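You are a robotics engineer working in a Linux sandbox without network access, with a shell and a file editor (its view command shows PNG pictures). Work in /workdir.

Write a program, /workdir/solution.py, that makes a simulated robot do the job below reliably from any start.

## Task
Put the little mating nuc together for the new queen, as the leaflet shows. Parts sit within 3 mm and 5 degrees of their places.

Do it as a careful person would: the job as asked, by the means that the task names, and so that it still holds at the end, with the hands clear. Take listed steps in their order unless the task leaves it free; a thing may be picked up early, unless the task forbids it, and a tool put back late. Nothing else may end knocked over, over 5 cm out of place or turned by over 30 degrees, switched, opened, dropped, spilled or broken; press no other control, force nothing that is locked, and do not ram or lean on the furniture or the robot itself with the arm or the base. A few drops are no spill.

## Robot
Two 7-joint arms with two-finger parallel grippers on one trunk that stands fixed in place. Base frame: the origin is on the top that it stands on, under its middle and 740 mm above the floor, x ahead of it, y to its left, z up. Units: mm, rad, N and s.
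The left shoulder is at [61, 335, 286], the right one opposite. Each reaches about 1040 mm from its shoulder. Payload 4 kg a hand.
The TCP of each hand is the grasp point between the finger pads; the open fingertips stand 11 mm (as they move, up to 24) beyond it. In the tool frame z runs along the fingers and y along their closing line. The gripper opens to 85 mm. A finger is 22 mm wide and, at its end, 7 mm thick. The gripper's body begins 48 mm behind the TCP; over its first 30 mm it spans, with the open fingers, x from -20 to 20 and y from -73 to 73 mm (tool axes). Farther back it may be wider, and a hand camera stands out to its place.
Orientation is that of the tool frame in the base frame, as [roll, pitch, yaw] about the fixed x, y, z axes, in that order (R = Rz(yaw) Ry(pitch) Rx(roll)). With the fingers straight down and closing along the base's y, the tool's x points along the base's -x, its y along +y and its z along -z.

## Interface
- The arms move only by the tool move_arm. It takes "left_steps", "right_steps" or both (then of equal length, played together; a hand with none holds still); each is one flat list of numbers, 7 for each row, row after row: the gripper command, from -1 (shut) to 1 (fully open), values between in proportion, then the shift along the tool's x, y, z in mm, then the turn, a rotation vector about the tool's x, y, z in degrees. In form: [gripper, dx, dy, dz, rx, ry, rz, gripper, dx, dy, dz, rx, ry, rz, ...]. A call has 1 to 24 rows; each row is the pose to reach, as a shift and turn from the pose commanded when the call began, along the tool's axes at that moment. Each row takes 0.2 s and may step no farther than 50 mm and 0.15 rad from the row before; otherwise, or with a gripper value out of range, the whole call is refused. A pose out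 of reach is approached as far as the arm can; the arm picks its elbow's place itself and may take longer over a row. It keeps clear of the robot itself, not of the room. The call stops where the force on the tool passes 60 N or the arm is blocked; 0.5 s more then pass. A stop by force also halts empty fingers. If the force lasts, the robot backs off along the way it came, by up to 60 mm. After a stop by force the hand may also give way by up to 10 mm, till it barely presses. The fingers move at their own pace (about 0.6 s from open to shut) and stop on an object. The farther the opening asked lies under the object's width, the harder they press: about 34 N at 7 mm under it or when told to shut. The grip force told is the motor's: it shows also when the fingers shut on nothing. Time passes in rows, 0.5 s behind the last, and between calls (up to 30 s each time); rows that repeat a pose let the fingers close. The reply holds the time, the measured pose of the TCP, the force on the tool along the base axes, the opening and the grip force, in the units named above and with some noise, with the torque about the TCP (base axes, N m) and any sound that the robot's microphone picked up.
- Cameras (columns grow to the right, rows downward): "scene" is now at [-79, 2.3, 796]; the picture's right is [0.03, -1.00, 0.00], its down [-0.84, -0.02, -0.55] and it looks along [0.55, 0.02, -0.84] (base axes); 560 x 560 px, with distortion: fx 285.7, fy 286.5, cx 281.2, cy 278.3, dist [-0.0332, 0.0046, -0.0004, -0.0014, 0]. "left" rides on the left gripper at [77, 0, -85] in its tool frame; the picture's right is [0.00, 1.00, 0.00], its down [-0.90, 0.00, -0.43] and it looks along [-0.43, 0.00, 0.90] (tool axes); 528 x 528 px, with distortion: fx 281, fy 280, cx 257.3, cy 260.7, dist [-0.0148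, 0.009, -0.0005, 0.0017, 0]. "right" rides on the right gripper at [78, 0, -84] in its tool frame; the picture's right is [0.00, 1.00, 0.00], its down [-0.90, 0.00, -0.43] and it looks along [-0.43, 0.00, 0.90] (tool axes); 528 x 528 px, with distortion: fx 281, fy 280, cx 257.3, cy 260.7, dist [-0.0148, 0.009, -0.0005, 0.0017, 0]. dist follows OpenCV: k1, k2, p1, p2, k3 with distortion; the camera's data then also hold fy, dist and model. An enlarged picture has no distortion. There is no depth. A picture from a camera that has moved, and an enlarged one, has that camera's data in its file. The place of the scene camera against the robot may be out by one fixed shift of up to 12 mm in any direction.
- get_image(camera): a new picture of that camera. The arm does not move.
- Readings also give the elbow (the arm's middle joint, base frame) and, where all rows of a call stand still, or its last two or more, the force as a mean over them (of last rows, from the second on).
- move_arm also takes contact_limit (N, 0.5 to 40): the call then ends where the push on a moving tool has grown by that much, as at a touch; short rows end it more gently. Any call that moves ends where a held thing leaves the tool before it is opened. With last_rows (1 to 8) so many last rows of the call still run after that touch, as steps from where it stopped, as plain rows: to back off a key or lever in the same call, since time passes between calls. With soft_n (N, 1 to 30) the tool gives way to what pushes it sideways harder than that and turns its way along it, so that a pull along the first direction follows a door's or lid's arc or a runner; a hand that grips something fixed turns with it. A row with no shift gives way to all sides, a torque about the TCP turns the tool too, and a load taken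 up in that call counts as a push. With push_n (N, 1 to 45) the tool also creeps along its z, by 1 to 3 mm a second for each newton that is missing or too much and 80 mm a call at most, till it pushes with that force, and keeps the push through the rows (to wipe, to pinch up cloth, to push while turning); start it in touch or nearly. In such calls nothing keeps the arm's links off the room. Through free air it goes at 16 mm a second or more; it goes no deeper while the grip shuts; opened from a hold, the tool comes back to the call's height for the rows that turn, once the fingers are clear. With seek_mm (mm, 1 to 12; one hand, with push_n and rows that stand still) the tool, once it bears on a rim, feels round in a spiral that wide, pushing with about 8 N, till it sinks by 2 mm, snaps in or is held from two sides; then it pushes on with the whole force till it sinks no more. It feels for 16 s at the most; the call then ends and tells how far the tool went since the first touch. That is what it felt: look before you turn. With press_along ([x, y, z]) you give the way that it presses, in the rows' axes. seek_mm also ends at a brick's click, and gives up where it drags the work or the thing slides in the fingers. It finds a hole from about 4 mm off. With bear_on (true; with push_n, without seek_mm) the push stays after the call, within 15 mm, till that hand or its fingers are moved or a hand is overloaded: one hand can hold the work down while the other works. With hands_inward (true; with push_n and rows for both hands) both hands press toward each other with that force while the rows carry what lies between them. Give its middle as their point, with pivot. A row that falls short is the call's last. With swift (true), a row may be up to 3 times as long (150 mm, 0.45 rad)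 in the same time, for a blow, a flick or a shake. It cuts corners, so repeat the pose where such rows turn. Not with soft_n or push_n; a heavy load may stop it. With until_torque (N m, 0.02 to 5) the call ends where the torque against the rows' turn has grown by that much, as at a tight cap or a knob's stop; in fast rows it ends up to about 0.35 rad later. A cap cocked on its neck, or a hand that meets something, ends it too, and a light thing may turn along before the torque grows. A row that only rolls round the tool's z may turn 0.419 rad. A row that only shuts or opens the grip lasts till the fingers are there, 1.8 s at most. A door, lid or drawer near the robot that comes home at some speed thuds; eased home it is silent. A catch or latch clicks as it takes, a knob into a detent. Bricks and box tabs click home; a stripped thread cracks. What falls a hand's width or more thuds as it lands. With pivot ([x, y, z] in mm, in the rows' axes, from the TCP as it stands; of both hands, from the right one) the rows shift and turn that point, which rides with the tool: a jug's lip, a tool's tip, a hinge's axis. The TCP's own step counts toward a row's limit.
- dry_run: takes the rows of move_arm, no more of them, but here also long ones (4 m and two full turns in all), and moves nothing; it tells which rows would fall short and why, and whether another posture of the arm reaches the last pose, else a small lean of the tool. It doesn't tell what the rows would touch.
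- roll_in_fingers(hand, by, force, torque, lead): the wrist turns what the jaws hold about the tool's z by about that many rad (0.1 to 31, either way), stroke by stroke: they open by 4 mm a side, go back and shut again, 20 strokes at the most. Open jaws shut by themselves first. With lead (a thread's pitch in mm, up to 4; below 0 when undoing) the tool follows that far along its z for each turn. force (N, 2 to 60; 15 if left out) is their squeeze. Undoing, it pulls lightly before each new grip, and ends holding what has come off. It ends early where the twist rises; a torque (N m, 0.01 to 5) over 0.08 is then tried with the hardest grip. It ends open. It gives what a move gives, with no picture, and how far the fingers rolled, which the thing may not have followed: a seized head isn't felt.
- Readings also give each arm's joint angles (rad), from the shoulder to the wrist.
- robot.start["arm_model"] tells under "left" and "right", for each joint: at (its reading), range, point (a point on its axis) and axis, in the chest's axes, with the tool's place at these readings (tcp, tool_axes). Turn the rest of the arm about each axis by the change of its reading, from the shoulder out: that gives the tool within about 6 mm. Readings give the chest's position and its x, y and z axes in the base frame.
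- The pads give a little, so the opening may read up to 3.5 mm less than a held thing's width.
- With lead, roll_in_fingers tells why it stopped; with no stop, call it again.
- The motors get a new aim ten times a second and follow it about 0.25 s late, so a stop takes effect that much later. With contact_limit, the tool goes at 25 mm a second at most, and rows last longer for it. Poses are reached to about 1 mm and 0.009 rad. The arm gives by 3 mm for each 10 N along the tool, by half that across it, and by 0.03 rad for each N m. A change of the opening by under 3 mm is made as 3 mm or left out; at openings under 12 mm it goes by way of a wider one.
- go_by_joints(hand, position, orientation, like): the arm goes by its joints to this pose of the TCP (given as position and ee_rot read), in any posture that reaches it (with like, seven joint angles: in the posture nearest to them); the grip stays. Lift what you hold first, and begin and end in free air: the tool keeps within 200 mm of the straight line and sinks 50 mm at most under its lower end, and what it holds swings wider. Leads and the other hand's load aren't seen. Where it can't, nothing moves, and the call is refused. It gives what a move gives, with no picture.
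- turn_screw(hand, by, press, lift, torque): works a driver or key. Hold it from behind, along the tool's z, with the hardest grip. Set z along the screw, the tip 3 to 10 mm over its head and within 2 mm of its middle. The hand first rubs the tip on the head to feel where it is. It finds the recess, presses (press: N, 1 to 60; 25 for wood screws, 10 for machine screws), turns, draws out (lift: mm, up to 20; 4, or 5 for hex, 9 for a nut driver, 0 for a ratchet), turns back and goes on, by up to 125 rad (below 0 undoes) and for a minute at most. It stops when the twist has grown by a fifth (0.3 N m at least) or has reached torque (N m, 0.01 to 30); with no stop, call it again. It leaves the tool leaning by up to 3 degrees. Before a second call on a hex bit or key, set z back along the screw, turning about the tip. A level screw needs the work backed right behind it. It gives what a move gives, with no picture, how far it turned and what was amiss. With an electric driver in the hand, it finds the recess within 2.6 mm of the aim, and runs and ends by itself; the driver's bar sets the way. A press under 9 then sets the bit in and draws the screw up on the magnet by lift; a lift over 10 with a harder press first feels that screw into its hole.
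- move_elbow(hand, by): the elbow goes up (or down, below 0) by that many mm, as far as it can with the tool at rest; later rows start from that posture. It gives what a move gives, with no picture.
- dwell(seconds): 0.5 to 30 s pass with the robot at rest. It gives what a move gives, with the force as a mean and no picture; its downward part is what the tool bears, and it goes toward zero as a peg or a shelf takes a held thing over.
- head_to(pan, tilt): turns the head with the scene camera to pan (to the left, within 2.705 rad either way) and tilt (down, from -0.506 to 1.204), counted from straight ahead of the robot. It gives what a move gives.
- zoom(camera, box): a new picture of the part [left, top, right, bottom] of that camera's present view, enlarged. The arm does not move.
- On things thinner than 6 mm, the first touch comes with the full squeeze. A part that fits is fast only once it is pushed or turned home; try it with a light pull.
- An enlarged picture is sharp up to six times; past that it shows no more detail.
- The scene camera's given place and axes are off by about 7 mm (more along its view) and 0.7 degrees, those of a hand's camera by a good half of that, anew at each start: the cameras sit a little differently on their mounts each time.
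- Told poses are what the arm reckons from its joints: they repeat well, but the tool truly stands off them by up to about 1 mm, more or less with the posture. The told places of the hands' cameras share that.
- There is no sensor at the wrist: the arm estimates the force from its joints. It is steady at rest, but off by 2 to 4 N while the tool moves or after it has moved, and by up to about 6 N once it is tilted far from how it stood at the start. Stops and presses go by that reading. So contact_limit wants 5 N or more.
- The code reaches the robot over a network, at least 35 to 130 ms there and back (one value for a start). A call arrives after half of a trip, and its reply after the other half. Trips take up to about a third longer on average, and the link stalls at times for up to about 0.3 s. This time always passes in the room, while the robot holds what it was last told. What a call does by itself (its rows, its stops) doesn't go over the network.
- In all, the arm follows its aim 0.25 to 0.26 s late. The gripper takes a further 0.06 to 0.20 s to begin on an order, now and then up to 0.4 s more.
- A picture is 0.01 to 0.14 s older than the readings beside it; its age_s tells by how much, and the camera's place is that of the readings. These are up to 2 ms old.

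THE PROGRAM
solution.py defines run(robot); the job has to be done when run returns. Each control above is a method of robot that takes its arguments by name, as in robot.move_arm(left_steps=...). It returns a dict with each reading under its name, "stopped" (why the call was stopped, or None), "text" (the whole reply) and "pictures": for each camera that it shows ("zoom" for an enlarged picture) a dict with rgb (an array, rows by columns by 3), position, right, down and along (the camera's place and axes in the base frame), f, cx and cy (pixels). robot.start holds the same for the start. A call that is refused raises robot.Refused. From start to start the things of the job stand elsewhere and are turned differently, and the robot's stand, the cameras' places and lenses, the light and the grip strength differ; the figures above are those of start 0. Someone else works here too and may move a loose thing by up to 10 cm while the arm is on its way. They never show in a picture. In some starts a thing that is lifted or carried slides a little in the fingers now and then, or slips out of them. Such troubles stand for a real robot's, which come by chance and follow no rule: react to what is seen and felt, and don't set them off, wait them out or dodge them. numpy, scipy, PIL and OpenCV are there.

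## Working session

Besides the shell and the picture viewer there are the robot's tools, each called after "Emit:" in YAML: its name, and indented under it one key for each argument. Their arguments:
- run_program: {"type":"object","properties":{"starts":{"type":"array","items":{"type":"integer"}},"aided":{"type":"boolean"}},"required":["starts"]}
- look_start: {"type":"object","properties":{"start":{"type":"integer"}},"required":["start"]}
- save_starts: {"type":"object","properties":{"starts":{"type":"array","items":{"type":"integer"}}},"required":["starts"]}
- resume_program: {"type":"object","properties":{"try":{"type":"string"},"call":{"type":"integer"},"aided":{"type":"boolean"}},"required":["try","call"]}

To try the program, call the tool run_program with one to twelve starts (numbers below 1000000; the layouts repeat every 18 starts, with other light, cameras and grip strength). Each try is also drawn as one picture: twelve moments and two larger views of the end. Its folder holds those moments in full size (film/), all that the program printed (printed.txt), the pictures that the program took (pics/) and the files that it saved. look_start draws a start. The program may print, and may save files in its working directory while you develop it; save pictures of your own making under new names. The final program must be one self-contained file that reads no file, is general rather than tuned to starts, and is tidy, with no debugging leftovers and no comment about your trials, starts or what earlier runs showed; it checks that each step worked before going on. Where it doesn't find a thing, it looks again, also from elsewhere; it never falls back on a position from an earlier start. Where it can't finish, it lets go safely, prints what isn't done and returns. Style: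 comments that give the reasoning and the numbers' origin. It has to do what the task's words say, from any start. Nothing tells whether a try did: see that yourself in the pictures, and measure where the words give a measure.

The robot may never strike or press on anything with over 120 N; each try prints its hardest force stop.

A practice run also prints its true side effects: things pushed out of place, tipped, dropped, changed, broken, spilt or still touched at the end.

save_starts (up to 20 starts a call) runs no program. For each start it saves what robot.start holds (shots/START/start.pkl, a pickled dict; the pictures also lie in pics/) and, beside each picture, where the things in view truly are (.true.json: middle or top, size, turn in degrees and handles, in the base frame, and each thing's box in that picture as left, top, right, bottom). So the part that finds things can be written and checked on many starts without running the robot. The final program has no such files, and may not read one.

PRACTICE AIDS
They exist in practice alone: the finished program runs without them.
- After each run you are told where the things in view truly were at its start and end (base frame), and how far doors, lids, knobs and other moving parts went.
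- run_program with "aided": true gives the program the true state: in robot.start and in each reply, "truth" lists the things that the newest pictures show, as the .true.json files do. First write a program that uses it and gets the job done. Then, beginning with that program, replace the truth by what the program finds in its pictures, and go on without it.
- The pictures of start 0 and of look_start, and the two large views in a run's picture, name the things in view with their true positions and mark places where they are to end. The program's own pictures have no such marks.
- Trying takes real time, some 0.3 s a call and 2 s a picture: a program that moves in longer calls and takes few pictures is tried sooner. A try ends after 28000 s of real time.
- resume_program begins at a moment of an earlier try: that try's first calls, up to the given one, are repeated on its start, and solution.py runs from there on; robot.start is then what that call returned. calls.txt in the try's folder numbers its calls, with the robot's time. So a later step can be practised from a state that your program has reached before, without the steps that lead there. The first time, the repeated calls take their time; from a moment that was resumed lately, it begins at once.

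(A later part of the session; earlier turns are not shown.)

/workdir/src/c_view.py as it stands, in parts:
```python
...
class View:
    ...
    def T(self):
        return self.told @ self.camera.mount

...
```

Emit:
run_program:
  starts: [84,85,86,87,88,89,90,91,92,93,94,95]

```text
start 84: the program ran to its end; ended at 507 s after 322 calls; force stops 0; side effects: none; picture: runs/024_start84/film.png
truly, at the start (base frame, mm): nuc body middle [423.0, 66.0, 63.0], turned -178.0 degrees; queen excluder middle [551.0, -243.0, 52.0], turned 91.0 degrees; fondant feeder middle [387.0, -212.0, 46.0], turned -113.0 degrees; comb frame middle [547.0, -69.0, 48.0], turned 91.0 degrees; comb frame middle [549.0, -127.0, 48.0], turned 91.0 degrees; comb frame middle [550.0, -185.0, 48.0], turned 91.0 degrees; entrance slide middle [438.0, -96.0, 12.0], turned 153.0 degrees; vent slide middle [432.0, 194.0, 12.0], turned -82.0 degrees; crown board middle [551.0, 381.0, 28.0], turned 91.0 degrees; cell plug middle [564.0, 171.0, 26.0], turned -74.0 degrees; feed hole cork middle [586.0, 224.0, 33.0], turned 91.0 degrees; nuc roof middle [385.0, 377.0, 36.0], turned 91.0 degrees; nuc board middle [469.0, 104.0, 16.0], turned 91.0 degrees; nuc leaflet middle [169.0, 58.0, 133.0], turned 91.0 degrees
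truly, at the end (base frame, mm): nuc body middle [423.0, 66.0, 63.0], turned -178.0 degrees; comb frame middle [495.0, 65.0, 67.0], turned 3.0 degrees; vent slide middle [372.0, 142.0, 54.0], turned -178.0 degrees; crown board middle [422.0, 63.0, 117.0], turned -178.0 degrees; cell plug middle [441.0, 63.0, 109.0], turned -70.0 degrees; feed hole cork middle [360.0, 60.0, 114.0], turned 92.0 degrees; nuc roof middle [423.0, 62.0, 133.0], turned 2.0 degrees; red t-shirt middle [182.0, 566.0, 32.0], its own corners (two of the hem, then the upper outer ends) [[261.0, 570.0, 1.0], [189.0, 562.0, 1.0], [133.0, 664.0, 1.0], [237.0, 489.0, 1.0]], the middle of its top edge [98.0, 588.0, 5.0], 20% lying open
The queen excluder is in.
The feeder is in.
The comb frame is in.
The comb frame is in.
The comb frame is in.
The vent slide is in.
The entrance slide is in.
The crown board is in.
The cork is in.
The cell plug is in.
The roof is in.
The nuc is put together.

start 85: the program ran to its end; ended at 644 s after 371 calls; force stops 0; side effects: none; picture: runs/024_start85/film.png
truly, at the start (base frame, mm): nuc body middle [419.0, 88.0, 63.0], turned 48.0 degrees; queen excluder middle [289.0, -264.0, 52.0], turned 46.0 degrees; fondant feeder middle [146.0, -56.0, 44.0], turned -50.0 degrees; comb frame middle [409.0, -139.0, 48.0], turned 46.0 degrees; comb frame middle [369.0, -181.0, 48.0], turned 46.0 degrees; comb frame middle [329.0, -223.0, 48.0], turned 46.0 degrees; entrance slide middle [594.0, -38.0, 21.0], turned 104.0 degrees; vent slide middle [509.0, -38.0, 21.0], turned -175.0 degrees; crown board middle [731.0, 176.0, 28.0], turned 46.0 degrees; cell plug middle [567.0, 1.0, 26.0], turned -47.0 degrees; feed hole cork middle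 [645.0, 41.0, 33.0], turned 46.0 degrees; nuc roof middle [612.0, 291.0, 36.0], turned 46.0 degrees; nuc leaflet middle [256.0, 244.0, 133.0], turned 42.0 degrees; nuc board middle [477.0, 39.0, 16.0], turned 46.0 degrees
truly, at the end (base frame, mm): nuc body middle [419.0, 88.0, 63.0], turned 48.0 degrees; queen excluder middle [434.0, 110.0, 64.0], turned 48.0 degrees; fondant feeder middle [459.0, 137.0, 58.0], turned 47.0 degrees; comb frame middle [368.0, 38.0, 67.0], turned 48.0 degrees; comb frame middle [392.0, 65.0, 67.0], turned 47.0 degrees; comb frame middle [416.0, 91.0, 67.0], turned 48.0 degrees; entrance slide middle [444.0, 1.0, 54.0], turned 48.0 degrees; vent slide middle [509.0, 71.0, 54.0], turned 48.0 degrees; crown board middle [416.0, 91.0, 117.0], turned 48.0 degrees; cell plug middle [404.0, 77.0, 109.0], turned -43.0 degrees; feed hole cork middle [458.0, 137.0, 114.0], turned 48.0 degrees; nuc roof middle [417.0, 90.0, 133.0], turned 48.0 degrees; nuc leaflet middle [256.0, 244.0, 133.0], turned 42.0 degrees; red t-shirt middle [599.0, 554.0, 32.0], its own corners (two of the hem, then the upper outer ends) [[658.0, 502.0, 1.0], [601.0, 546.0, 1.0], [634.0, 659.0, 1.0], [584.0, 461.0, 1.0]], the middle of its top edge [556.0, 629.0, 5.0], 20% lying open
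The queen excluder is in.
Trying again: the left hand got no proper grip on the feeder
Trying again: the left hand got no proper grip on the feeder
Trying again: the left hand got no proper grip on the feeder
The feeder is in.
The comb frame is in.
The comb frame is in.
The comb frame is in.
The vent slide is in.
The entrance slide is in.
The crown board is in.
The cork is in.
The cell plug is in.
The roof is in.
The nuc is put together.

start 86: the program ran to its end; ended at 526 s after 335 calls; force stops 0; side effects: none; picture: runs/024_start86/film.png
truly, at the start (base frame, mm): nuc body middle [423.0, 82.0, 63.0], turned 79.0 degrees; queen excluder middle [544.0, -241.0, 52.0], turned 91.0 degrees; fondant feeder middle [404.0, -141.0, 46.0], turned 92.0 degrees; comb frame middle [540.0, -67.0, 48.0], turned 91.0 degrees; comb frame middle [541.0, -125.0, 48.0], turned 91.0 degrees; comb frame middle [543.0, -183.0, 48.0], turned 91.0 degrees; entrance slide middle [633.0, -67.0, 9.0], turned -137.0 degrees; vent slide middle [588.0, 89.0, 46.0], turned 91.0 degrees; crown board middle [544.0, 383.0, 28.0], turned 91.0 degrees; cell plug middle [546.0, 87.0, 26.0], turned -19.0 degrees; feed hole cork middle [579.0, 227.0, 33.0], turned 91.0 degrees; nuc roof middle [378.0, 380.0, 36.0], turned 91.0 degrees; nuc leaflet middle [178.0, 24.0, 133.0], turned 90.0 degrees; nuc board middle [462.0, 106.0, 16.0], turned 91.0 degrees
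truly, at the end (base frame, mm): nuc body middle [423.0, 82.0, 63.0], turned 78.0 degrees; queen excluder middle [425.0, 108.0, 64.0], turned 78.0 degrees; fondant feeder middle [432.0, 144.0, 58.0], turned 78.0 degrees; comb frame middle [404.0, 12.0, 67.0], turned 79.0 degrees; comb frame middle [412.0, 47.0, 67.0], turned 78.0 degrees; comb frame middle [418.0, 83.0, 67.0], turned -101.0 degrees; entrance slide middle [490.0, 19.0, 54.0], turned 78.0 degrees; vent slide middle [509.0, 113.0, 54.0], turned 78.0 degrees; crown board middle [420.0, 82.0, 117.0], turned 78.0 degrees; cell plug middle [416.0, 64.0, 109.0], turned -6.0 degrees; feed hole cork middle [432.0, 143.0, 114.0], turned 79.0 degrees; nuc roof middle [419.0, 81.0, 133.0], turned 79.0 degrees; red t-shirt middle [182.0, 566.0, 32.0], its own corners (two of the hem, then the upper outer ends) [[261.0, 570.0, 1.0], [189.0, 562.0, 1.0], [133.0, 664.0, 1.0], [237.0, 489.0, 1.0]], the middle of its top edge [98.0, 588.0, 5.0], 20% lying open
The queen excluder is in.
The feeder is in.
The comb frame is in.
The comb frame is in.
The comb frame is in.
The vent slide is in.
The entrance slide is in.
The crown board is in.
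The cork is in.
The cell plug is in.
The roof is in.
The nuc is put together.

start 87: the program ran to its end; ended at 450 s after 289 calls; force stops 0; side effects: none; picture: runs/024_start87/film.png
truly, at the start (base frame, mm): nuc body middle [461.0, 59.0, 63.0], turned -148.0 degrees; queen excluder middle [277.0, -275.0, 52.0], turned 45.0 degrees; fondant feeder middle [179.0, -71.0, 46.0], turned 36.0 degrees; comb frame middle [400.0, -152.0, 48.0], turned 45.0 degrees; comb frame middle [359.0, -193.0, 48.0], turned 45.0 degrees; comb frame middle [317.0, -234.0, 48.0], turned 45.0 degrees; entrance slide middle [505.0, -171.0, 12.0], turned -48.0 degrees; vent slide middle [545.0, -79.0, 46.0], turned 45.0 degrees; crown board middle [727.0, 157.0, 28.0], turned 45.0 degrees; cell plug middle [590.0, -25.0, 28.0], turned 45.0 degrees; feed hole cork middle [639.0, 23.0, 33.0], turned 45.0 degrees; nuc roof middle [610.0, 274.0, 36.0], turned 45.0 degrees; nuc leaflet middle [284.0, 284.0, 133.0], turned 38.0 degrees; nuc board middle [470.0, 25.0, 16.0], turned 45.0 degrees
truly, at the end (base frame, mm): nuc body middle [461.0, 59.0, 63.0], turned -148.0 degrees; fondant feeder middle [411.0, 21.0, 58.0], turned 33.0 degrees; comb frame middle [524.0, 95.0, 67.0], turned 33.0 degrees; entrance slide middle [460.0, 151.0, 54.0], turned -148.0 degrees; vent slide middle [379.0, 99.0, 54.0], turned -148.0 degrees; crown board middle [464.0, 56.0, 117.0], turned -148.0 degrees; cell plug middle [478.0, 65.0, 109.0], turned 32.0 degrees; nuc roof middle [464.0, 55.0, 133.0], turned 32.0 degrees; nuc leaflet middle [284.0, 284.0, 133.0], turned 38.0 degrees; red t-shirt middle [599.0, 554.0, 32.0], its own corners (two of the hem, then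 the upper outer ends) [[659.0, 502.0, 1.0], [601.0, 546.0, 1.0], [634.0, 659.0, 1.0], [584.0, 461.0, 1.0]], the middle of its top edge [556.0, 629.0, 5.0], 20% lying open
The queen excluder is in.
The feeder is in.
The comb frame is in.
The comb frame is in.
The comb frame is in.
The vent slide is in.
The entrance slide is in.
The crown board is in.
The cork is in.
The cell plug is in.
The roof is in.
The nuc is put together.

start 88: the program ran to its end; ended at 695 s after 433 calls; force stops 0; side effects: none; picture: runs/024_start88/film.png
truly, at the start (base frame, mm): nuc body middle [438.0, 65.0, 63.0], turned -176.0 degrees; queen excluder middle [540.0, -248.0, 52.0], turned 90.0 degrees; fondant feeder middle [408.0, -266.0, 46.0], turned 52.0 degrees; comb frame middle [540.0, -75.0, 48.0], turned 90.0 degrees; comb frame middle [540.0, -133.0, 48.0], turned 90.0 degrees; comb frame middle [540.0, -191.0, 48.0], turned 90.0 degrees; entrance slide middle [618.0, 138.0, 13.0], turned 138.0 degrees; vent slide middle [445.0, 204.0, 12.0], turned 120.0 degrees; crown board middle [553.0, 375.0, 28.0], turned 90.0 degrees; cell plug middle [529.0, 182.0, 26.0], turned 126.0 degrees; feed hole cork middle [585.0, 218.0, 33.0], turned 90.0 degrees; nuc roof middle [387.0, 375.0, 36.0], turned 90.0 degrees; nuc board middle [465.0, 100.0, 16.0], turned 90.0 degrees; nuc leaflet middle [170.0, -2.0, 133.0], turned 94.0 degrees
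truly, at the end (base frame, mm): nuc body middle [437.0, 65.0, 63.0], turned -176.0 degrees; entrance slide middle [481.0, 146.0, 54.0], turned -176.0 degrees; vent slide middle [384.0, 139.0, 54.0], turned -176.0 degrees; crown board middle [438.0, 61.0, 117.0], turned -177.0 degrees; cell plug middle [456.0, 61.0, 109.0], turned 127.0 degrees; feed hole cork middle [375.0, 57.0, 114.0], turned 93.0 degrees; nuc roof middle [438.0, 60.0, 133.0], turned 4.0 degrees; red t-shirt middle [182.0, 566.0, 32.0], its own corners (two of the hem, then the upper outer ends) [[261.0, 570.0, 1.0], [189.0, 562.0, 1.0], [133.0, 664.0, 1.0], [237.0, 489.0, 1.0]], the middle of its top edge [98.0, 588.0, 5.0], 20% lying open
Trying again: the queen excluder has left the fingers
The queen excluder is in.
Trying again: the feeder has left the fingers
The feeder is in.
Trying again: the comb frame has left the fingers
The comb frame is in.
The comb frame is in.
Trying again: the comb frame has left the fingers
The comb frame is in.
The vent slide is in.
The entrance slide is in.
The crown board is in.
The cork is in.
The cell plug is in.
Trying again: the roof has left the fingers
The roof is in.
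The nuc is put together.

start 89: the program ran to its end; ended at 698 s after 421 calls; force stops 0; side effects: none; picture: runs/024_start89/film.png
truly, at the start (base frame, mm): nuc body middle [391.0, 3.0, 63.0], turned -104.0 degrees; queen excluder middle [540.0, -348.0, 52.0], turned 90.0 degrees; fondant feeder middle [400.0, -306.0, 46.0], turned 119.0 degrees; comb frame middle [540.0, -175.0, 48.0], turned 90.0 degrees; comb frame middle [540.0, -233.0, 48.0], turned 90.0 degrees; comb frame middle [540.0, -291.0, 48.0], turned 90.0 degrees; entrance slide middle [607.0, -115.0, 17.0], turned 106.0 degrees; vent slide middle [525.0, -10.0, 12.0], turned 147.0 degrees; crown board middle [553.0, 275.0, 28.0], turned 90.0 degrees; cell plug middle [585.0, 50.0, 28.0], turned 90.0 degrees; feed hole cork middle [585.0, 118.0, 33.0], turned 90.0 degrees; nuc roof middle [387.0, 275.0, 36.0], turned 90.0 degrees; nuc board middle [465.0, 0.0, 16.0], turned 90.0 degrees; nuc leaflet middle [158.0, -35.0, 133.0], turned 90.0 degrees
truly, at the end (base frame, mm): nuc body middle [391.0, 3.0, 63.0], turned -103.0 degrees; comb frame middle [412.0, 72.0, 67.0], turned 76.0 degrees; comb frame middle [403.0, 37.0, 67.0], turned 77.0 degrees; entrance slide middle [327.0, 67.0, 54.0], turned -103.0 degrees; vent slide middle [305.0, -26.0, 54.0], turned -103.0 degrees; crown board middle [395.0, 1.0, 117.0], turned -104.0 degrees; cell plug middle [400.0, 18.0, 109.0], turned 77.0 degrees; feed hole cork middle [381.0, -60.0, 114.0], turned 76.0 degrees; nuc roof middle [396.0, 1.0, 133.0], turned 76.0 degrees; red t-shirt middle [182.0, 466.0, 32.0], its own corners (two of the hem, then the upper outer ends) [[261.0, 470.0, 1.0], [189.0, 462.0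, 1.0], [133.0, 564.0, 1.0], [237.0, 389.0, 1.0]], the middle of its top edge [98.0, 488.0, 5.0], 20% lying open
The queen excluder is in.
The feeder is in.
The comb frame is in.
The comb frame is in.
The comb frame is in.
Trying again: the vent slide does not go in
Trying again: the vent slide can't be put in as it was held
Trying again: the vent slide may not sit right
The vent slide is in.
Trying again: the entrance slide may not sit right
The entrance slide is in.
The crown board is in.
The cork is in.
The cell plug is in.
The roof is in.
The nuc is put together.

start 90: the program ran to its end; ended at 477 s after 304 calls; force stops 0; side effects: none; picture: runs/024_start90/film.png
truly, at the start (base frame, mm): nuc body middle [438.0, 57.0, 63.0], turned 45.0 degrees; queen excluder middle [277.0, -275.0, 52.0], turned 45.0 degrees; fondant feeder middle [211.0, -114.0, 46.0], turned 69.0 degrees; comb frame middle [400.0, -152.0, 48.0], turned 45.0 degrees; comb frame middle [359.0, -193.0, 48.0], turned 45.0 degrees; comb frame middle [317.0, -234.0, 48.0], turned 45.0 degrees; entrance slide middle [525.0, -157.0, 7.0], turned 33.0 degrees; vent slide middle [540.0, -24.0, 13.0], turned -34.0 degrees; crown board middle [727.0, 157.0, 28.0], turned 45.0 degrees; cell plug middle [590.0, -25.0, 28.0], turned 45.0 degrees; feed hole cork middle [639.0, 23.0, 33.0], turned 45.0 degrees; nuc roof middle [637.0, 296.0, 36.0], turned 41.0 degrees; nuc leaflet middle [279.0, 272.0, 133.0], turned 37.0 degrees; nuc board middle [470.0, 25.0, 16.0], turned 45.0 degrees
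truly, at the end (base frame, mm): nuc body middle [438.0, 57.0, 63.0], turned 45.0 degrees; fondant feeder middle [479.0, 104.0, 58.0], turned 45.0 degrees; comb frame middle [384.0, 9.0, 67.0], turned 45.0 degrees; comb frame middle [410.0, 35.0, 67.0], turned 45.0 degrees; entrance slide middle [459.0, -32.0, 54.0], turned 45.0 degrees; vent slide middle [526.0, 36.0, 54.0], turned 45.0 degrees; crown board middle [436.0, 60.0, 117.0], turned 45.0 degrees; cell plug middle [424.0, 47.0, 109.0], turned 46.0 degrees; feed hole cork middle [480.0, 105.0, 114.0], turned 44.0 degrees; nuc roof middle [436.0, 59.0, 133.0], turned 45.0 degrees; nuc leaflet middle [279.0, 272.0, 133.0], turned 37.0 degrees; red t-shirt middle [599.0, 554.0, 32.0], its own corners (two of the hem, then the upper outer ends) [[659.0, 502.0, 1.0], [601.0, 546.0, 1.0], [634.0, 659.0, 1.0], [584.0, 461.0, 1.0]], the middle of its top edge [556.0, 629.0, 5.0], 20% lying open
The queen excluder is in.
The feeder is in.
The comb frame is in.
The comb frame is in.
The comb frame is in.
The vent slide is in.
The entrance slide is in.
The crown board is in.
The cork is in.
The cell plug is in.
The roof is in.
The nuc is put together.

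start 91: the program ran to its end; ended at 409 s after 269 calls; force stops 0; side effects: none; picture: runs/024_start91/film.png
truly, at the start (base frame, mm): nuc body middle [503.0, 34.0, 63.0], turned 45.0 degrees; queen excluder middle [277.0, -275.0, 52.0], turned 45.0 degrees; fondant feeder middle [178.0, -113.0, 46.0], turned -58.0 degrees; comb frame middle [400.0, -152.0, 48.0], turned 45.0 degrees; comb frame middle [359.0, -193.0, 48.0], turned 45.0 degrees; comb frame middle [318.0, -234.0, 48.0], turned 45.0 degrees; entrance slide middle [492.0, -132.0, 46.0], turned 45.0 degrees; vent slide middle [545.0, -79.0, 46.0], turned 45.0 degrees; crown board middle [727.0, 157.0, 28.0], turned 45.0 degrees; cell plug middle [590.0, -25.0, 28.0], turned 45.0 degrees; feed hole cork middle [639.0, 23.0, 33.0], turned 45.0 degrees; nuc roof middle [609.0, 274.0, 36.0], turned 45.0 degrees; nuc leaflet middle [306.0, 272.0, 133.0], turned 46.0 degrees; nuc board middle [470.0, 25.0, 16.0], turned 45.0 degrees
truly, at the end (base frame, mm): nuc body middle [504.0, 34.0, 63.0], turned 45.0 degrees; fondant feeder middle [546.0, 81.0, 58.0], turned -135.0 degrees; comb frame middle [450.0, -14.0, 67.0], turned 45.0 degrees; entrance slide middle [525.0, -55.0, 54.0], turned 45.0 degrees; vent slide middle [593.0, 14.0, 54.0], turned 45.0 degrees; crown board middle [501.0, 37.0, 117.0], turned 45.0 degrees; nuc roof middle [501.0, 36.0, 133.0], turned 45.0 degrees; nuc leaflet middle [306.0, 272.0, 133.0], turned 46.0 degrees; red t-shirt middle [599.0, 554.0, 32.0], its own corners (two of the hem, then the upper outer ends) [[658.0, 502.0, 1.0], [601.0, 546.0, 1.0], [634.0, 659.0, 1.0], [584.0, 461.0, 1.0]], the middle of its top edge [556.0, 629.0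, 5.0], 20% lying open
The queen excluder is in.
The feeder is in.
The comb frame is in.
The comb frame is in.
The comb frame is in.
The vent slide is in.
The entrance slide is in.
The crown board is in.
The cork is in.
The cell plug is in.
The roof is in.
The nuc is put together.

start 92: the program ran to its end; ended at 667 s after 393 calls; force stops 0; side effects: none; picture: runs/024_start92/film.png
truly, at the start (base frame, mm): nuc body middle [421.0, 95.0, 63.0], turned 56.0 degrees; queen excluder middle [277.0, -275.0, 52.0], turned 45.0 degrees; fondant feeder middle [211.0, -122.0, 46.0], turned -136.0 degrees; comb frame middle [400.0, -152.0, 48.0], turned 45.0 degrees; comb frame middle [359.0, -193.0, 48.0], turned 45.0 degrees; comb frame middle [317.0, -234.0, 48.0], turned 45.0 degrees; entrance slide middle [329.0, -67.0, 12.0], turned 145.0 degrees; vent slide middle [503.0, -47.0, 17.0], turned 159.0 degrees; crown board middle [727.0, 157.0, 28.0], turned 45.0 degrees; cell plug middle [564.0, 7.0, 19.0], turned 46.0 degrees; feed hole cork middle [639.0, 23.0, 33.0], turned 45.0 degrees; nuc roof middle [610.0, 274.0, 36.0], turned 45.0 degrees; nuc leaflet middle [233.0, 255.0, 133.0], turned 44.0 degrees; nuc board middle [470.0, 25.0, 16.0], turned 45.0 degrees
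truly, at the end (base frame, mm): nuc body middle [422.0, 95.0, 63.0], turned 56.0 degrees; queen excluder middle [433.0, 118.0, 64.0], turned -124.0 degrees; fondant feeder middle [454.0, 149.0, 58.0], turned -124.0 degrees; comb frame middle [379.0, 37.0, 67.0], turned 56.0 degrees; comb frame middle [399.0, 67.0, 67.0], turned 56.0 degrees; comb frame middle [418.0, 98.0, 67.0], turned 56.0 degrees; entrance slide middle [459.0, 12.0, 54.0], turned 56.0 degrees; vent slide middle [513.0, 92.0, 54.0], turned 56.0 degrees; crown board middle [419.0, 98.0, 117.0], turned 56.0 degrees; cell plug middle [409.0, 83.0, 109.0], turned 24.0 degrees; feed hole cork middle [455.0, 150.0, 114.0], turned 66.0 degrees; nuc roof middle [420.0, 96.0, 133.0], turned 56.0 degrees; nuc leaflet middle [233.0, 255.0, 133.0], turned 44.0 degrees; red t-shirt middle [599.0, 554.0, 32.0], its own corners (two of the hem, then the upper outer ends) [[659.0, 502.0, 1.0], [601.0, 546.0, 1.0], [634.0, 659.0, 1.0], [584.0, 461.0, 1.0]], the middle of its top edge [556.0, 629.0, 5.0], 20% lying open
The queen excluder is in.
The feeder is in.
The comb frame is in.
The comb frame is in.
The comb frame is in.
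The vent slide is in.
The entrance slide is in.
The crown board is in.
The cork is in.
Trying again: the cell plug is not where it was
The cell plug is in.
Trying again: the roof has left the fingers
The roof is in.
The nuc is put together.

start 93: the program ran to its end; ended at 443 s after 287 calls; force stops 0; side effects: none; picture: runs/024_start93/film.png
truly, at the start (base frame, mm): nuc body middle [386.0, -45.0, 63.0], turned 157.0 degrees; queen excluder middle [699.0, -218.0, 52.0], turned 135.0 degrees; fondant feeder middle [517.0, -254.0, 46.0], turned -25.0 degrees; comb frame middle [576.0, -95.0, 48.0], turned 135.0 degrees; comb frame middle [617.0, -136.0, 48.0], turned 135.0 degrees; comb frame middle [658.0, -177.0, 48.0], turned 135.0 degrees; entrance slide middle [579.0, 22.0, 13.0], turned 84.0 degrees; vent slide middle [503.0, 51.0, 46.0], turned 135.0 degrees; crown board middle [267.0, 232.0, 28.0], turned 135.0 degrees; cell plug middle [449.0, 96.0, 28.0], turned 135.0 degrees; feed hole cork middle [401.0, 144.0, 33.0], turned 135.0 degrees; nuc roof middle [150.0, 115.0, 36.0], turned 135.0 degrees; nuc leaflet middle [196.0, -228.0, 133.0], turned 136.0 degrees; nuc board middle [400.0, -25.0, 16.0], turned 135.0 degrees
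truly, at the end (base frame, mm): nuc body middle [386.0, -45.0, 63.0], turned 157.0 degrees; queen excluder middle [360.0, -38.0, 64.0], turned 157.0 degrees; fondant feeder middle [326.0, -25.0, 58.0], turned -23.0 degrees; comb frame middle [451.0, -75.0, 67.0], turned 157.0 degrees; comb frame middle [418.0, -61.0, 67.0], turned 158.0 degrees; comb frame middle [384.0, -49.0, 67.0], turned 157.0 degrees; entrance slide middle [460.0, 8.0, 54.0], turned 157.0 degrees; vent slide middle [372.0, 45.0, 54.0], turned 157.0 degrees; crown board middle [384.0, -48.0, 117.0], turned 158.0 degrees; cell plug middle [400.0, -55.0, 109.0], turned 127.0 degrees; feed hole cork middle [326.0, -25.0, 114.0], turned 128.0 degrees; nuc roof middle [384.0, -48.0, 133.0], turned 158.0 degrees; nuc leaflet middle [196.0, -228.0, 133.0], turned 136.0 degrees
The queen excluder is in.
The feeder is in.
The comb frame is in.
The comb frame is in.
The comb frame is in.
The vent slide is in.
The entrance slide is in.
The crown board is in.
The cork is in.
The cell plug is in.
The roof is in.
The nuc is put together.

start 94: the program ran to its end; ended at 485 s after 298 calls; force stops 0; side effects: none; picture: runs/024_start94/film.png
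truly, at the start (base frame, mm): nuc body middle [442.0, 76.0, 63.0], turned 45.0 degrees; queen excluder middle [283.0, -257.0, 52.0], turned 45.0 degrees; fondant feeder middle [189.0, -154.0, 46.0], turned 100.0 degrees; comb frame middle [405.0, -134.0, 48.0], turned 45.0 degrees; comb frame middle [364.0, -175.0, 48.0], turned 45.0 degrees; comb frame middle [323.0, -216.0, 48.0], turned 45.0 degrees; entrance slide middle [426.0, -241.0, 7.0], turned 12.0 degrees; vent slide middle [512.0, -21.0, 12.0], turned -10.0 degrees; crown board middle [730.0, 177.0, 28.0], turned 45.0 degrees; cell plug middle [560.0, 18.0, 26.0], turned -86.0 degrees; feed hole cork middle [643.0, 43.0, 33.0], turned 45.0 degrees; nuc roof middle [612.0, 294.0, 36.0], turned 45.0 degrees; nuc leaflet middle [223.0, 230.0, 133.0], turned 51.0 degrees; nuc board middle [474.0, 43.0, 16.0], turned 45.0 degrees
truly, at the end (base frame, mm): nuc body middle [442.0, 76.0, 63.0], turned 45.0 degrees; queen excluder middle [458.0, 97.0, 64.0], turned -135.0 degrees; fondant feeder middle [483.0, 123.0, 58.0], turned 45.0 degrees; comb frame middle [389.0, 28.0, 67.0], turned 45.0 degrees; comb frame middle [414.0, 52.0, 67.0], turned 45.0 degrees; comb frame middle [440.0, 78.0, 67.0], turned 45.0 degrees; entrance slide middle [463.0, -13.0, 54.0], turned 45.0 degrees; vent slide middle [531.0, 55.0, 54.0], turned 45.0 degrees; crown board middle [439.0, 78.0, 117.0], turned 45.0 degrees; cell plug middle [426.0, 65.0, 109.0], turned -77.0 degrees; feed hole cork middle [483.0, 124.0, 114.0], turned 45.0 degrees; nuc roof middle [440.0, 78.0, 133.0], turned 45.0 degrees; red t-shirt middle [599.0, 554.0, 32.0], its own corners (two of the hem, then the upper outer ends) [[659.0, 502.0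, 1.0], [601.0, 546.0, 1.0], [634.0, 659.0, 1.0], [584.0, 461.0, 1.0]], the middle of its top edge [556.0, 629.0, 5.0], 20% lying open; nuc leaflet middle [223.0, 230.0, 133.0], turned 51.0 degrees
The queen excluder is in.
The feeder is in.
The comb frame is in.
The comb frame is in.
The comb frame is in.
The vent slide is in.
The entrance slide is in.
The crown board is in.
The cork is in.
The cell plug is in.
The roof is in.
The nuc is put together.

start 95: the program ran to its end; ended at 531 s after 345 calls; force stops 0; side effects: none; picture: runs/024_start95/film.png
truly, at the start (base frame, mm): nuc body middle [438.0, 57.0, 63.0], turned 45.0 degrees; queen excluder middle [277.0, -275.0, 52.0], turned 45.0 degrees; fondant feeder middle [139.0, -83.0, 46.0], turned 38.0 degrees; comb frame middle [400.0, -152.0, 48.0], turned 45.0 degrees; comb frame middle [359.0, -193.0, 48.0], turned 45.0 degrees; comb frame middle [317.0, -234.0, 48.0], turned 45.0 degrees; entrance slide middle [346.0, -344.0, 7.0], turned 112.0 degrees; vent slide middle [503.0, -33.0, 18.0], turned 51.0 degrees; crown board middle [727.0, 157.0, 28.0], turned 45.0 degrees; cell plug middle [590.0, -25.0, 28.0], turned 45.0 degrees; feed hole cork middle [639.0, 23.0, 33.0], turned 45.0 degrees; nuc roof middle [610.0, 274.0, 36.0], turned 45.0 degrees; nuc leaflet middle [267.0, 280.0, 133.0], turned 52.0 degrees; nuc board middle [470.0, 25.0, 16.0], turned 45.0 degrees
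truly, at the end (base frame, mm): nuc body middle [438.0, 57.0, 63.0], turned 45.0 degrees; comb frame middle [384.0, 9.0, 67.0], turned 45.0 degrees; comb frame middle [410.0, 35.0, 67.0], turned 45.0 degrees; entrance slide middle [459.0, -31.0, 54.0], turned 45.0 degrees; vent slide middle [526.0, 36.0, 54.0], turned 45.0 degrees; crown board middle [435.0, 60.0, 117.0], turned 45.0 degrees; cell plug middle [421.0, 48.0, 109.0], turned 74.0 degrees; feed hole cork middle [481.0, 105.0, 114.0], turned 38.0 degrees; nuc roof middle [436.0, 60.0, 133.0], turned 45.0 degrees; nuc leaflet middle [267.0, 280.0, 133.0], turned 52.0 degrees; red t-shirt middle [599.0, 554.0, 32.0], its own corners (two of the hem, then the upper outer ends) [[659.0, 502.0, 1.0], [601.0, 546.0, 1.0], [634.0, 659.0, 1.0], [584.0, 461.0, 1.0]], the middle of its top edge [556.0, 629.0, 5.0], 20% lying open
The queen excluder is in.
The feeder is in.
The comb frame is in.
The comb frame is in.
The comb frame is in.
The vent slide is in.
The entrance slide is in.
The crown board is in.
The cork is in.
The cell plug is in.
The roof is in.
The nuc is put together.
```

```bash
cd /workdir && export OMP_NUM_THREADS=1 OPENBLAS_NUM_THREADS=1; cat > chk.py <<'EOF'
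# stdin lines: start bx by bturn ; kind x y z turn ; ...   -> error against the seat (mm, deg)
import sys,numpy as np
S=dict(e=[(26.1,0,64)],f=[(63.1,0,58)],c=[(-72,0,67),(-36,0,67),(0,0,67)],r=[(-48,-80.7,54)],g=[(48,-80.7,54)],b=[(0,0,117)],p=[(-18,0,109)],k=[(63,0,114)],o=[(0,0,133)])
for l in sys.stdin:
    a=[x.split() for x in l.split(';')]; n,bx,by,bt=map(float,a[0]); t=np.radians(bt); R=np.array([[np.cos(t),-np.sin(t)],[np.sin(t),np.cos(t)]]); o=np.array([bx,by])+R@(0,3.8); out=[]
    for k,*v in a[1:]:
        x,y,z,tn=map(float,v); p=np.r_[R.T@((x,y)-o),z]; d=min(np.linalg.norm(p-s) for s in S[k]); m=360 if k in 'rgb' else 180
        out.append('%s %.1f'%(k,d)+('' if k in 'pk' else '/%d'%abs((tn-bt+m/2)%m-m/2)))
    print(int(n),' '.join(out))
EOF
python chk.py <<'EOF'
84 423 66 -178;c 495 65 67 3;g 372 142 54 -178;b 422 63 117 -178;p 441 63 109 0;k 360 60 114 0;o 423 62 133 2
85 419 88 48;e 434 110 64 48;f 459 137 58 47;c 368 38 67 48;c 392 65 67 47;c 416 91 67 48;r 444 1 54 48;g 509 71 54 48;b 416 91 117 48;p 404 77 109 0;k 458 137 114 0;o 417 90 133 48
86 423 82 78;e 425 108 64 78;f 432 144 58 78;c 404 12 67 79;c 412 47 67 78;c 418 83 67 -101;r 490 19 54 78;g 509 113 54 78;b 420 82 117 78;p 416 64 109 0;k 432 143 114 0;o 419 81 133 79
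89 391 3 -103;c 412 72 67 76;c 403 37 67 77;r 327 67 54 -103;g 305 -26 54 -103;b 395 1 117 -104;p 400 18 109 0;k 381 -60 114 0;o 396 1 133 76
92 422 95 56;e 433 118 64 -124;f 454 149 58 -124;c 379 37 67 56;c 399 67 67 56;c 418 98 67 56;r 459 12 54 56;g 513 92 54 56;b 419 98 117 56;p 409 83 109 0;k 455 150 114 0;o 420 96 133 56
93 386 -45 157;e 360 -38 64 157;f 326 -25 58 -23;c 451 -75 67 157;c 418 -61 67 158;c 384 -49 67 157;r 460 8 54 157;g 372 45 54 157;b 384 -48 117 158;p 400 -55 109 0;k 326 -25 114 0;o 384 -48 133 158
EOF
python lg.py 024_start85 1-4 40;  python lg.py 024_start89
```

```text
84 c 0.3/1 g 0.9/0 b 1.4/0 p 0.2 k 0.2 o 0.2/0
85 e 0.4/0 f 0.7/1 c 1.0/0 c 1.2/1 c 0.5/0 r 0.1/0 g 1.4/0 b 0.5/0 p 0.2 k 0.5 o 1.0/0
86 e 0.4/0 f 0.7/0 c 0.5/1 c 0.6/0 c 1.3/1 r 1.8/0 g 0.8/0 b 1.1/0 p 1.3 k 1.5 o 1.8/1
89 c 1.1/1 c 0.3/0 r 0.1/0 g 0.5/0 b 1.2/1 p 2.1 k 0.9 o 1.7/1
92 e 0.9/0 f 0.5/0 c 0.6/0 c 0.4/0 c 1.2/0 r 0.2/0 g 0.5/0 b 0.9/0 p 0.8 k 1.1 o 1.6/0
93 e 0.6/0 f 1.2/0 c 1.6/0 c 1.6/1 c 0.7/0 r 1.0/0 g 0.5/0 b 0.7/1 p 1.2 k 1.2 o 0.7/1

feeder v18r v19r
 best feeder inspect 0.62 0.62 0.16 0.00 (139.3 -48.3 79.7|178.2 14.7 129.7)
 best feeder inspect 0.62 0.58 0.00 0.00 (139.2 -48.3 79.7|178.2 14.7 129.7)
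 best feeder inspect 0.62 0.58 0.00 0.00 (139.2 -48.3 79.7|178.2 14.7 129.7)
== no plan 0.0s
== plan feeder right w 56.0 72.0 cost 5.9 (-0.1 -0.3 11.8|0.3 1.1 90.0) lean 15 5.7s
#60 t152 r travel<reach_for n=5 err [ 0.1 -0.2 0.4] 0.21 F [ 1.6 2.2 -0.7] o72.0  v20r 0.39 d0.5 (139.1 -48.5 79.8|178.3 14.7 129.7) inbody (-289.6 110.3 70.7|178.3 14.6 82.1)
#62 t154 r close_on n=2 err [-0.4 -0. -0.4] 0.13 F [1.4 0.1 0.2] o72.0 
#63 t156 r feel_to n=5 err [-0.8 0.1 -0.2] 0.06 F [1.9 0.8 0.8] o72.0 
#64 t157 r jaws n=1 err [0.1 0.1 0. ] 0.21 F [0.8 0.4 0.2] o56.0 
#65 t159 r feel_to n=3 err [ 0.3 -0.1 0.1] 0.06 F [ 0.8 0.4 -2. ] o56.0 
#66 t160 r travel n=1 err [-0.9 -0.4 0.1] 0.00 F [ 2.1 -0.6 -3.2] o56.0  v21r 0.53 d1.4 slid (-1.0 0.0 0.1|-0.0 0.2 0.0) inbody (-291.8 111.4 97.4|178.2 14.6 82.2)
#68 t167 r travel n=20 err [ 0.8 0.7 -0.4] 0.34 F [ 0.8 -1.1 -1.8] o56.0  v22r 0.53 d4.9 SLIP 4.9 slid (-1.5 0.0 2.1|-0.0 -2.0 0.0) inbody (-3.0 -197.7 243.0|107.9 -68.7 116.1)
#70 t173 l travel n=19 err [-1.8 0.6 0.1] 0.34 F [-1. 0.7 -0.2] o24.0  v23l 0.14 d5.0 (561.8 -41.6 252.5|108.9 -68.9 164.2) inbody (0.7 -197.4 242.8|108.7 -69.0 116.9)
#72 t174 l close_on n=2 err [-0.7 0.6 -0.5] 0.09 F [ 1.5 1.8 -1.3] o24.0 
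#73 t176 l feel_to n=5 err [-0.3 10.5 1. ] 0.04 F [ 1. 2.2 -0.7] o24.0 STOP 5
#74 t178 l close_on n=3 err [-0.7 -0.8 -0.1] 0.11 F [-0.2 -0.1 -1.6] o24.0 
!!!! Trouble('the left hand got no proper grip on the feeder')

feeder
#76 t183 r travel n=2 err [-0.7 0.1 -0.2] 0.36 F [ 0.9 0.1 -2.4] o56.0  v24r 0.46 d0.1 slid (-1.5 0.0 2.0|-0.0 -2.0 0.1) inbody (-4.4 -198.7 243.7|121.3 -78.0 102.3)
#78 t186 l travel n=11 err [ 0.9 1.2 -1.9] 0.16 F [ 0.8 0.5 -0.3] o24.0  v25l 0.20 d14.8 (552.6 -41.5 259.1|133.8 -74.2 131.2) inbody (-5.4 -190.5 249.5|133.7 -74.3 83.7)
#80 t188 l close_on n=2 err [ 0.7 -0.7 0.9] 0.25 F [ 0.2 -0.4 -0.4] o24.0 
#81 t189 l feel_to n=5 err [ 0.9 9.3 -0.3] 0.36 F [-0.1 0.1 -0.8] o24.0 STOP 5
#82 t190 l close_on n=3 err [-0.5 0.7 0. ] 0.08 F [ 0.3 0.1 -1. ] o24.0 
!!!! Trouble('the left hand got no proper grip on the feeder')

feeder
#84 t196 r travel n=4 err [-0.2 0. 0.1] 0.22 F [ 1.2 0.1 -2.6] o56.0  v26r 0.34 d0.2 slid (-1.5 0.0 2.1|-0.0 -2.0 0.1) inbody (-3.0 -200.1 243.5|-110.2 -73.9 -25.1)
#87 t202 l travel n=22 err [-0.3 -0.4 -0.5] 0.43 F [ 0.1 -0.1 -0.6] o24.0  v27l 0.32 d3.1 (561.5 -47.5 252.5|-114.1 -73.5 26.7) inbody (-3.8 -201.1 242.8|-113.6 -73.5 -21.2)
#89 t204 l close_on n=3 err [-0.2 0. 0.4] 0.43 F [ 0.7 0.6 -0.7] o24.0 
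#90 t205 l feel_to n=5 err [ 0.4 13.7 0.9] 0.46 F [0.5 2. 0. ] o24.0 STOP 5
#91 t207 l close_on n=3 err [-0.2 0.1 0.4] 0.14 F [ 0.9 0.1 -0.9] o24.0 
!!!! Trouble('the left hand got no proper grip on the feeder')

feeder
#94 t219 r travel<set_down n=31 err [-0.4 -0.3 -0.5] 0.27 F [ 0.7 0. -2.4] o56.0 
#95 t221 r feel_to<set_down n=7 err [ 0. -0.3 1.4] 0.35 F [ 2.2 -1.4 0.5] o56.0 
#96 t222 r jaws<let_go<set_down n=1 err [-0.2 0.1 -1.4] 0.06 F [ 0.4 0.1 -0.5] o68.5 
0 queen excluder t 59 85 entries 4 
1 feeder t 88 120 entries 5 
2 comb frame t 123 155 entries 3 
3 comb frame t 158 184 entries 3 
4 comb frame t 190 223 entries 3 
5 vent slide t 228 294 entries 0 'the vent slide does not go in'
6 vent slide t 296 328 entries 0 "the vent slide can't be put in as it was held"
7 vent slide t 330 427 entries 5 'the vent slide may not sit right'
8 vent slide t 431 488 entries 5 
9 entrance slide t 492 572 entries 5 'the entrance slide may not sit right'
10 entrance slide t 575 588 entries 0 
11 crown board t 594 617 entries 1 
12 cork t 621 641 entries 2 
13 cell plug t 645 664 entries 2 
14 roof t 667 698 entries 2 
```

```bash
cd /workdir && export OMP_NUM_THREADS=1 OPENBLAS_NUM_THREADS=1; python ov.py 024_start85 19 21 22 23 25 27; python lg.py 024_start85 4 60 | tail -32 | cut -c1-220
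```

```text
feeder
#94 t219 r travel<set_down n=31 err [-0.4 -0.3 -0.5] 0.27 F [ 0.7 0. -2.4] o56.0 
#95 t221 r feel_to<set_down n=7 err [ 0. -0.3 1.4] 0.35 F [ 2.2 -1.4 0.5] o56.0 
#96 t222 r jaws<let_go<set_down n=1 err [-0.2 0.1 -1.4] 0.06 F [ 0.4 0.1 -0.5] o68.5 
#97 t223 r let_go<set_down n=4 err [-0.1 -0.3 -0.2] 0.26 F [-0.1 -0.4 -0.3] o85.2  v28r v29r
 best feeder inspect 0.59 0.58 0.51 0.48 (266.9 -64.5 9.0|-0.2 0.1 90.7)
 best feeder inspect 0.59 0.58 0.00 0.00 (266.9 -64.5 9.0|-0.1 0.1 90.7)
 best feeder inspect 0.59 0.58 0.00 0.00 (266.9 -64.5 9.0|-0.1 0.1 90.7)
== plan feeder left w 12 28 cost 0.0 (0.0 0.0 83.5|180.0 0.0 180.0) lean 0 0.1s
#103 t236 l travel<reach_for n=15 err [-0.8 0.6 -1.3] 0.41 F [-1.3 -0.4 0.4] o28.0  v30l 0.58 d0.5 (267.0 -64.7 8.7|-0.1 0.1 90.7) inbody (-215.2 5.2 -0.6|-0.0 -0.0 43.1)
#105 t238 l close_on n=2 err [-0.2 0.6 -0.3] 0.44 F [-0.1 0.3 1.1] o28.0 
#106 t240 l feel_to n=5 err [ 0.2 -0.8 -0. ] 0.14 F [-0.6 0.5 0.1] o28.0 
#107 t240 l jaws n=1 err [-0.2 0. 0. ] 0.00 F [-1.4 1.2 0.7] o12.0 
#108 t242 l feel_to n=3 err [0.2 0.2 0.3] 0.08 F [-1.3 0.5 -2.3] o12.0 
#109 t243 l travel n=1 err [0. 0.4 0.2] 0.00 F [ 0. 0. -1.6] o12.0  v31l 0.55 d0.5 slid (-0.4 -0.0 -0.1|0.0 -0.5 -0.0) inbody (-215.1 5.6 26.7|0.3 -0.4 43.1)
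#111 t246 l travel n=11 err [-0.1 0.2 0.7] 0.32 F [ 0.3 -0.8 -2.7] o12.0  v32l v33r |b 0.45 d1.0 0.53 d6.3 SLIP 6.3 JOINT slid (-0.1 -0.0 6.0|0.0 -0.7 0.0) inbody (62.2 0.2 124.4|-0.3 -0.3 0.3)
#116 t255 l feel_to n=2 err [ 0.3 -0. -0.5] 0.25 F [-1.5 -0.1 -4.5] o12.0  v34l v35r |b 0.48 d0.6 0.51 d0.1 JOINT slid (-0.2 0.0 6.0|0.0 -0.7 0.1) inbody (63.3 0.3 129.5|0.0 0.2 -0.3)
#119 t259 l feel_to<lower n=5 err [-0.5 -0.3 -0.3] 0.00 F [ 0.2 -1.2 -0.7] o12.0  v36l v37l v38r |b 0.46 d0.4 0.53 d0.1 JOINT slid (-0.1 0.0 6.1|0.1 -0.7 0.1) inbody (62.6 0.1 105.9|0.0 0.2 -0.3)
#123 t262 l feel_to<lower n=2 err [0.4 0.3 0.4] 0.00 F [ 0.3 -0.8 -2.4] o12.0 
#124 t263 l feel_to<lower n=6 err [-0.3 0.4 -0.4] 0.16 F [ 0. 1.3 -2. ] o12.0  v39l v40r |b 0.49 d0.5 0.42 d0.4 JOINT slid (-0.3 0.1 6.2|0.1 -0.8 0.0) inbody (63.2 0.5 85.2|0.1 0.1 -0.3)
#127 t269 l feel_to<lower n=15 err [ 0.2 -0.1 0.8] 0.16 F [ 0.4 -1.2 -2.7] o12.0 
#128 t270 l feel_to<lower n=6 err [ 0.2 -0.5 4.9] 0.42 F [ 0.4 -0.9 -1.2] o12.0 STOP 6 v41l 0.21 d0.4 slid (-0.3 0.0 6.4|0.0 -0.7 0.0) inbody (63.3 -0.5 11.6|0.0 -0.2 -0.3)
 ENTRY feeder (0.2 -0.5 -0.4|0.0 -0.2 -0.3)
#130 t272 l jaws<let_go n=1 err [0.1 1. 0.6] 0.13 F [0.8 0. 0.6] o17.2 
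#131 t274 l let_go n=4 err [-0.2 -0.6 -0.3] 0.11 F [-1.2 -0.7 -0.2] o85.2  v42l |b 0.40 d0.5 0.39 d1.4 (459.5 137.4 20.2|0.0 0.0 47.2) inbody (63.6 -0.4 11.0|-0.0 -0.1 -0.4)
```

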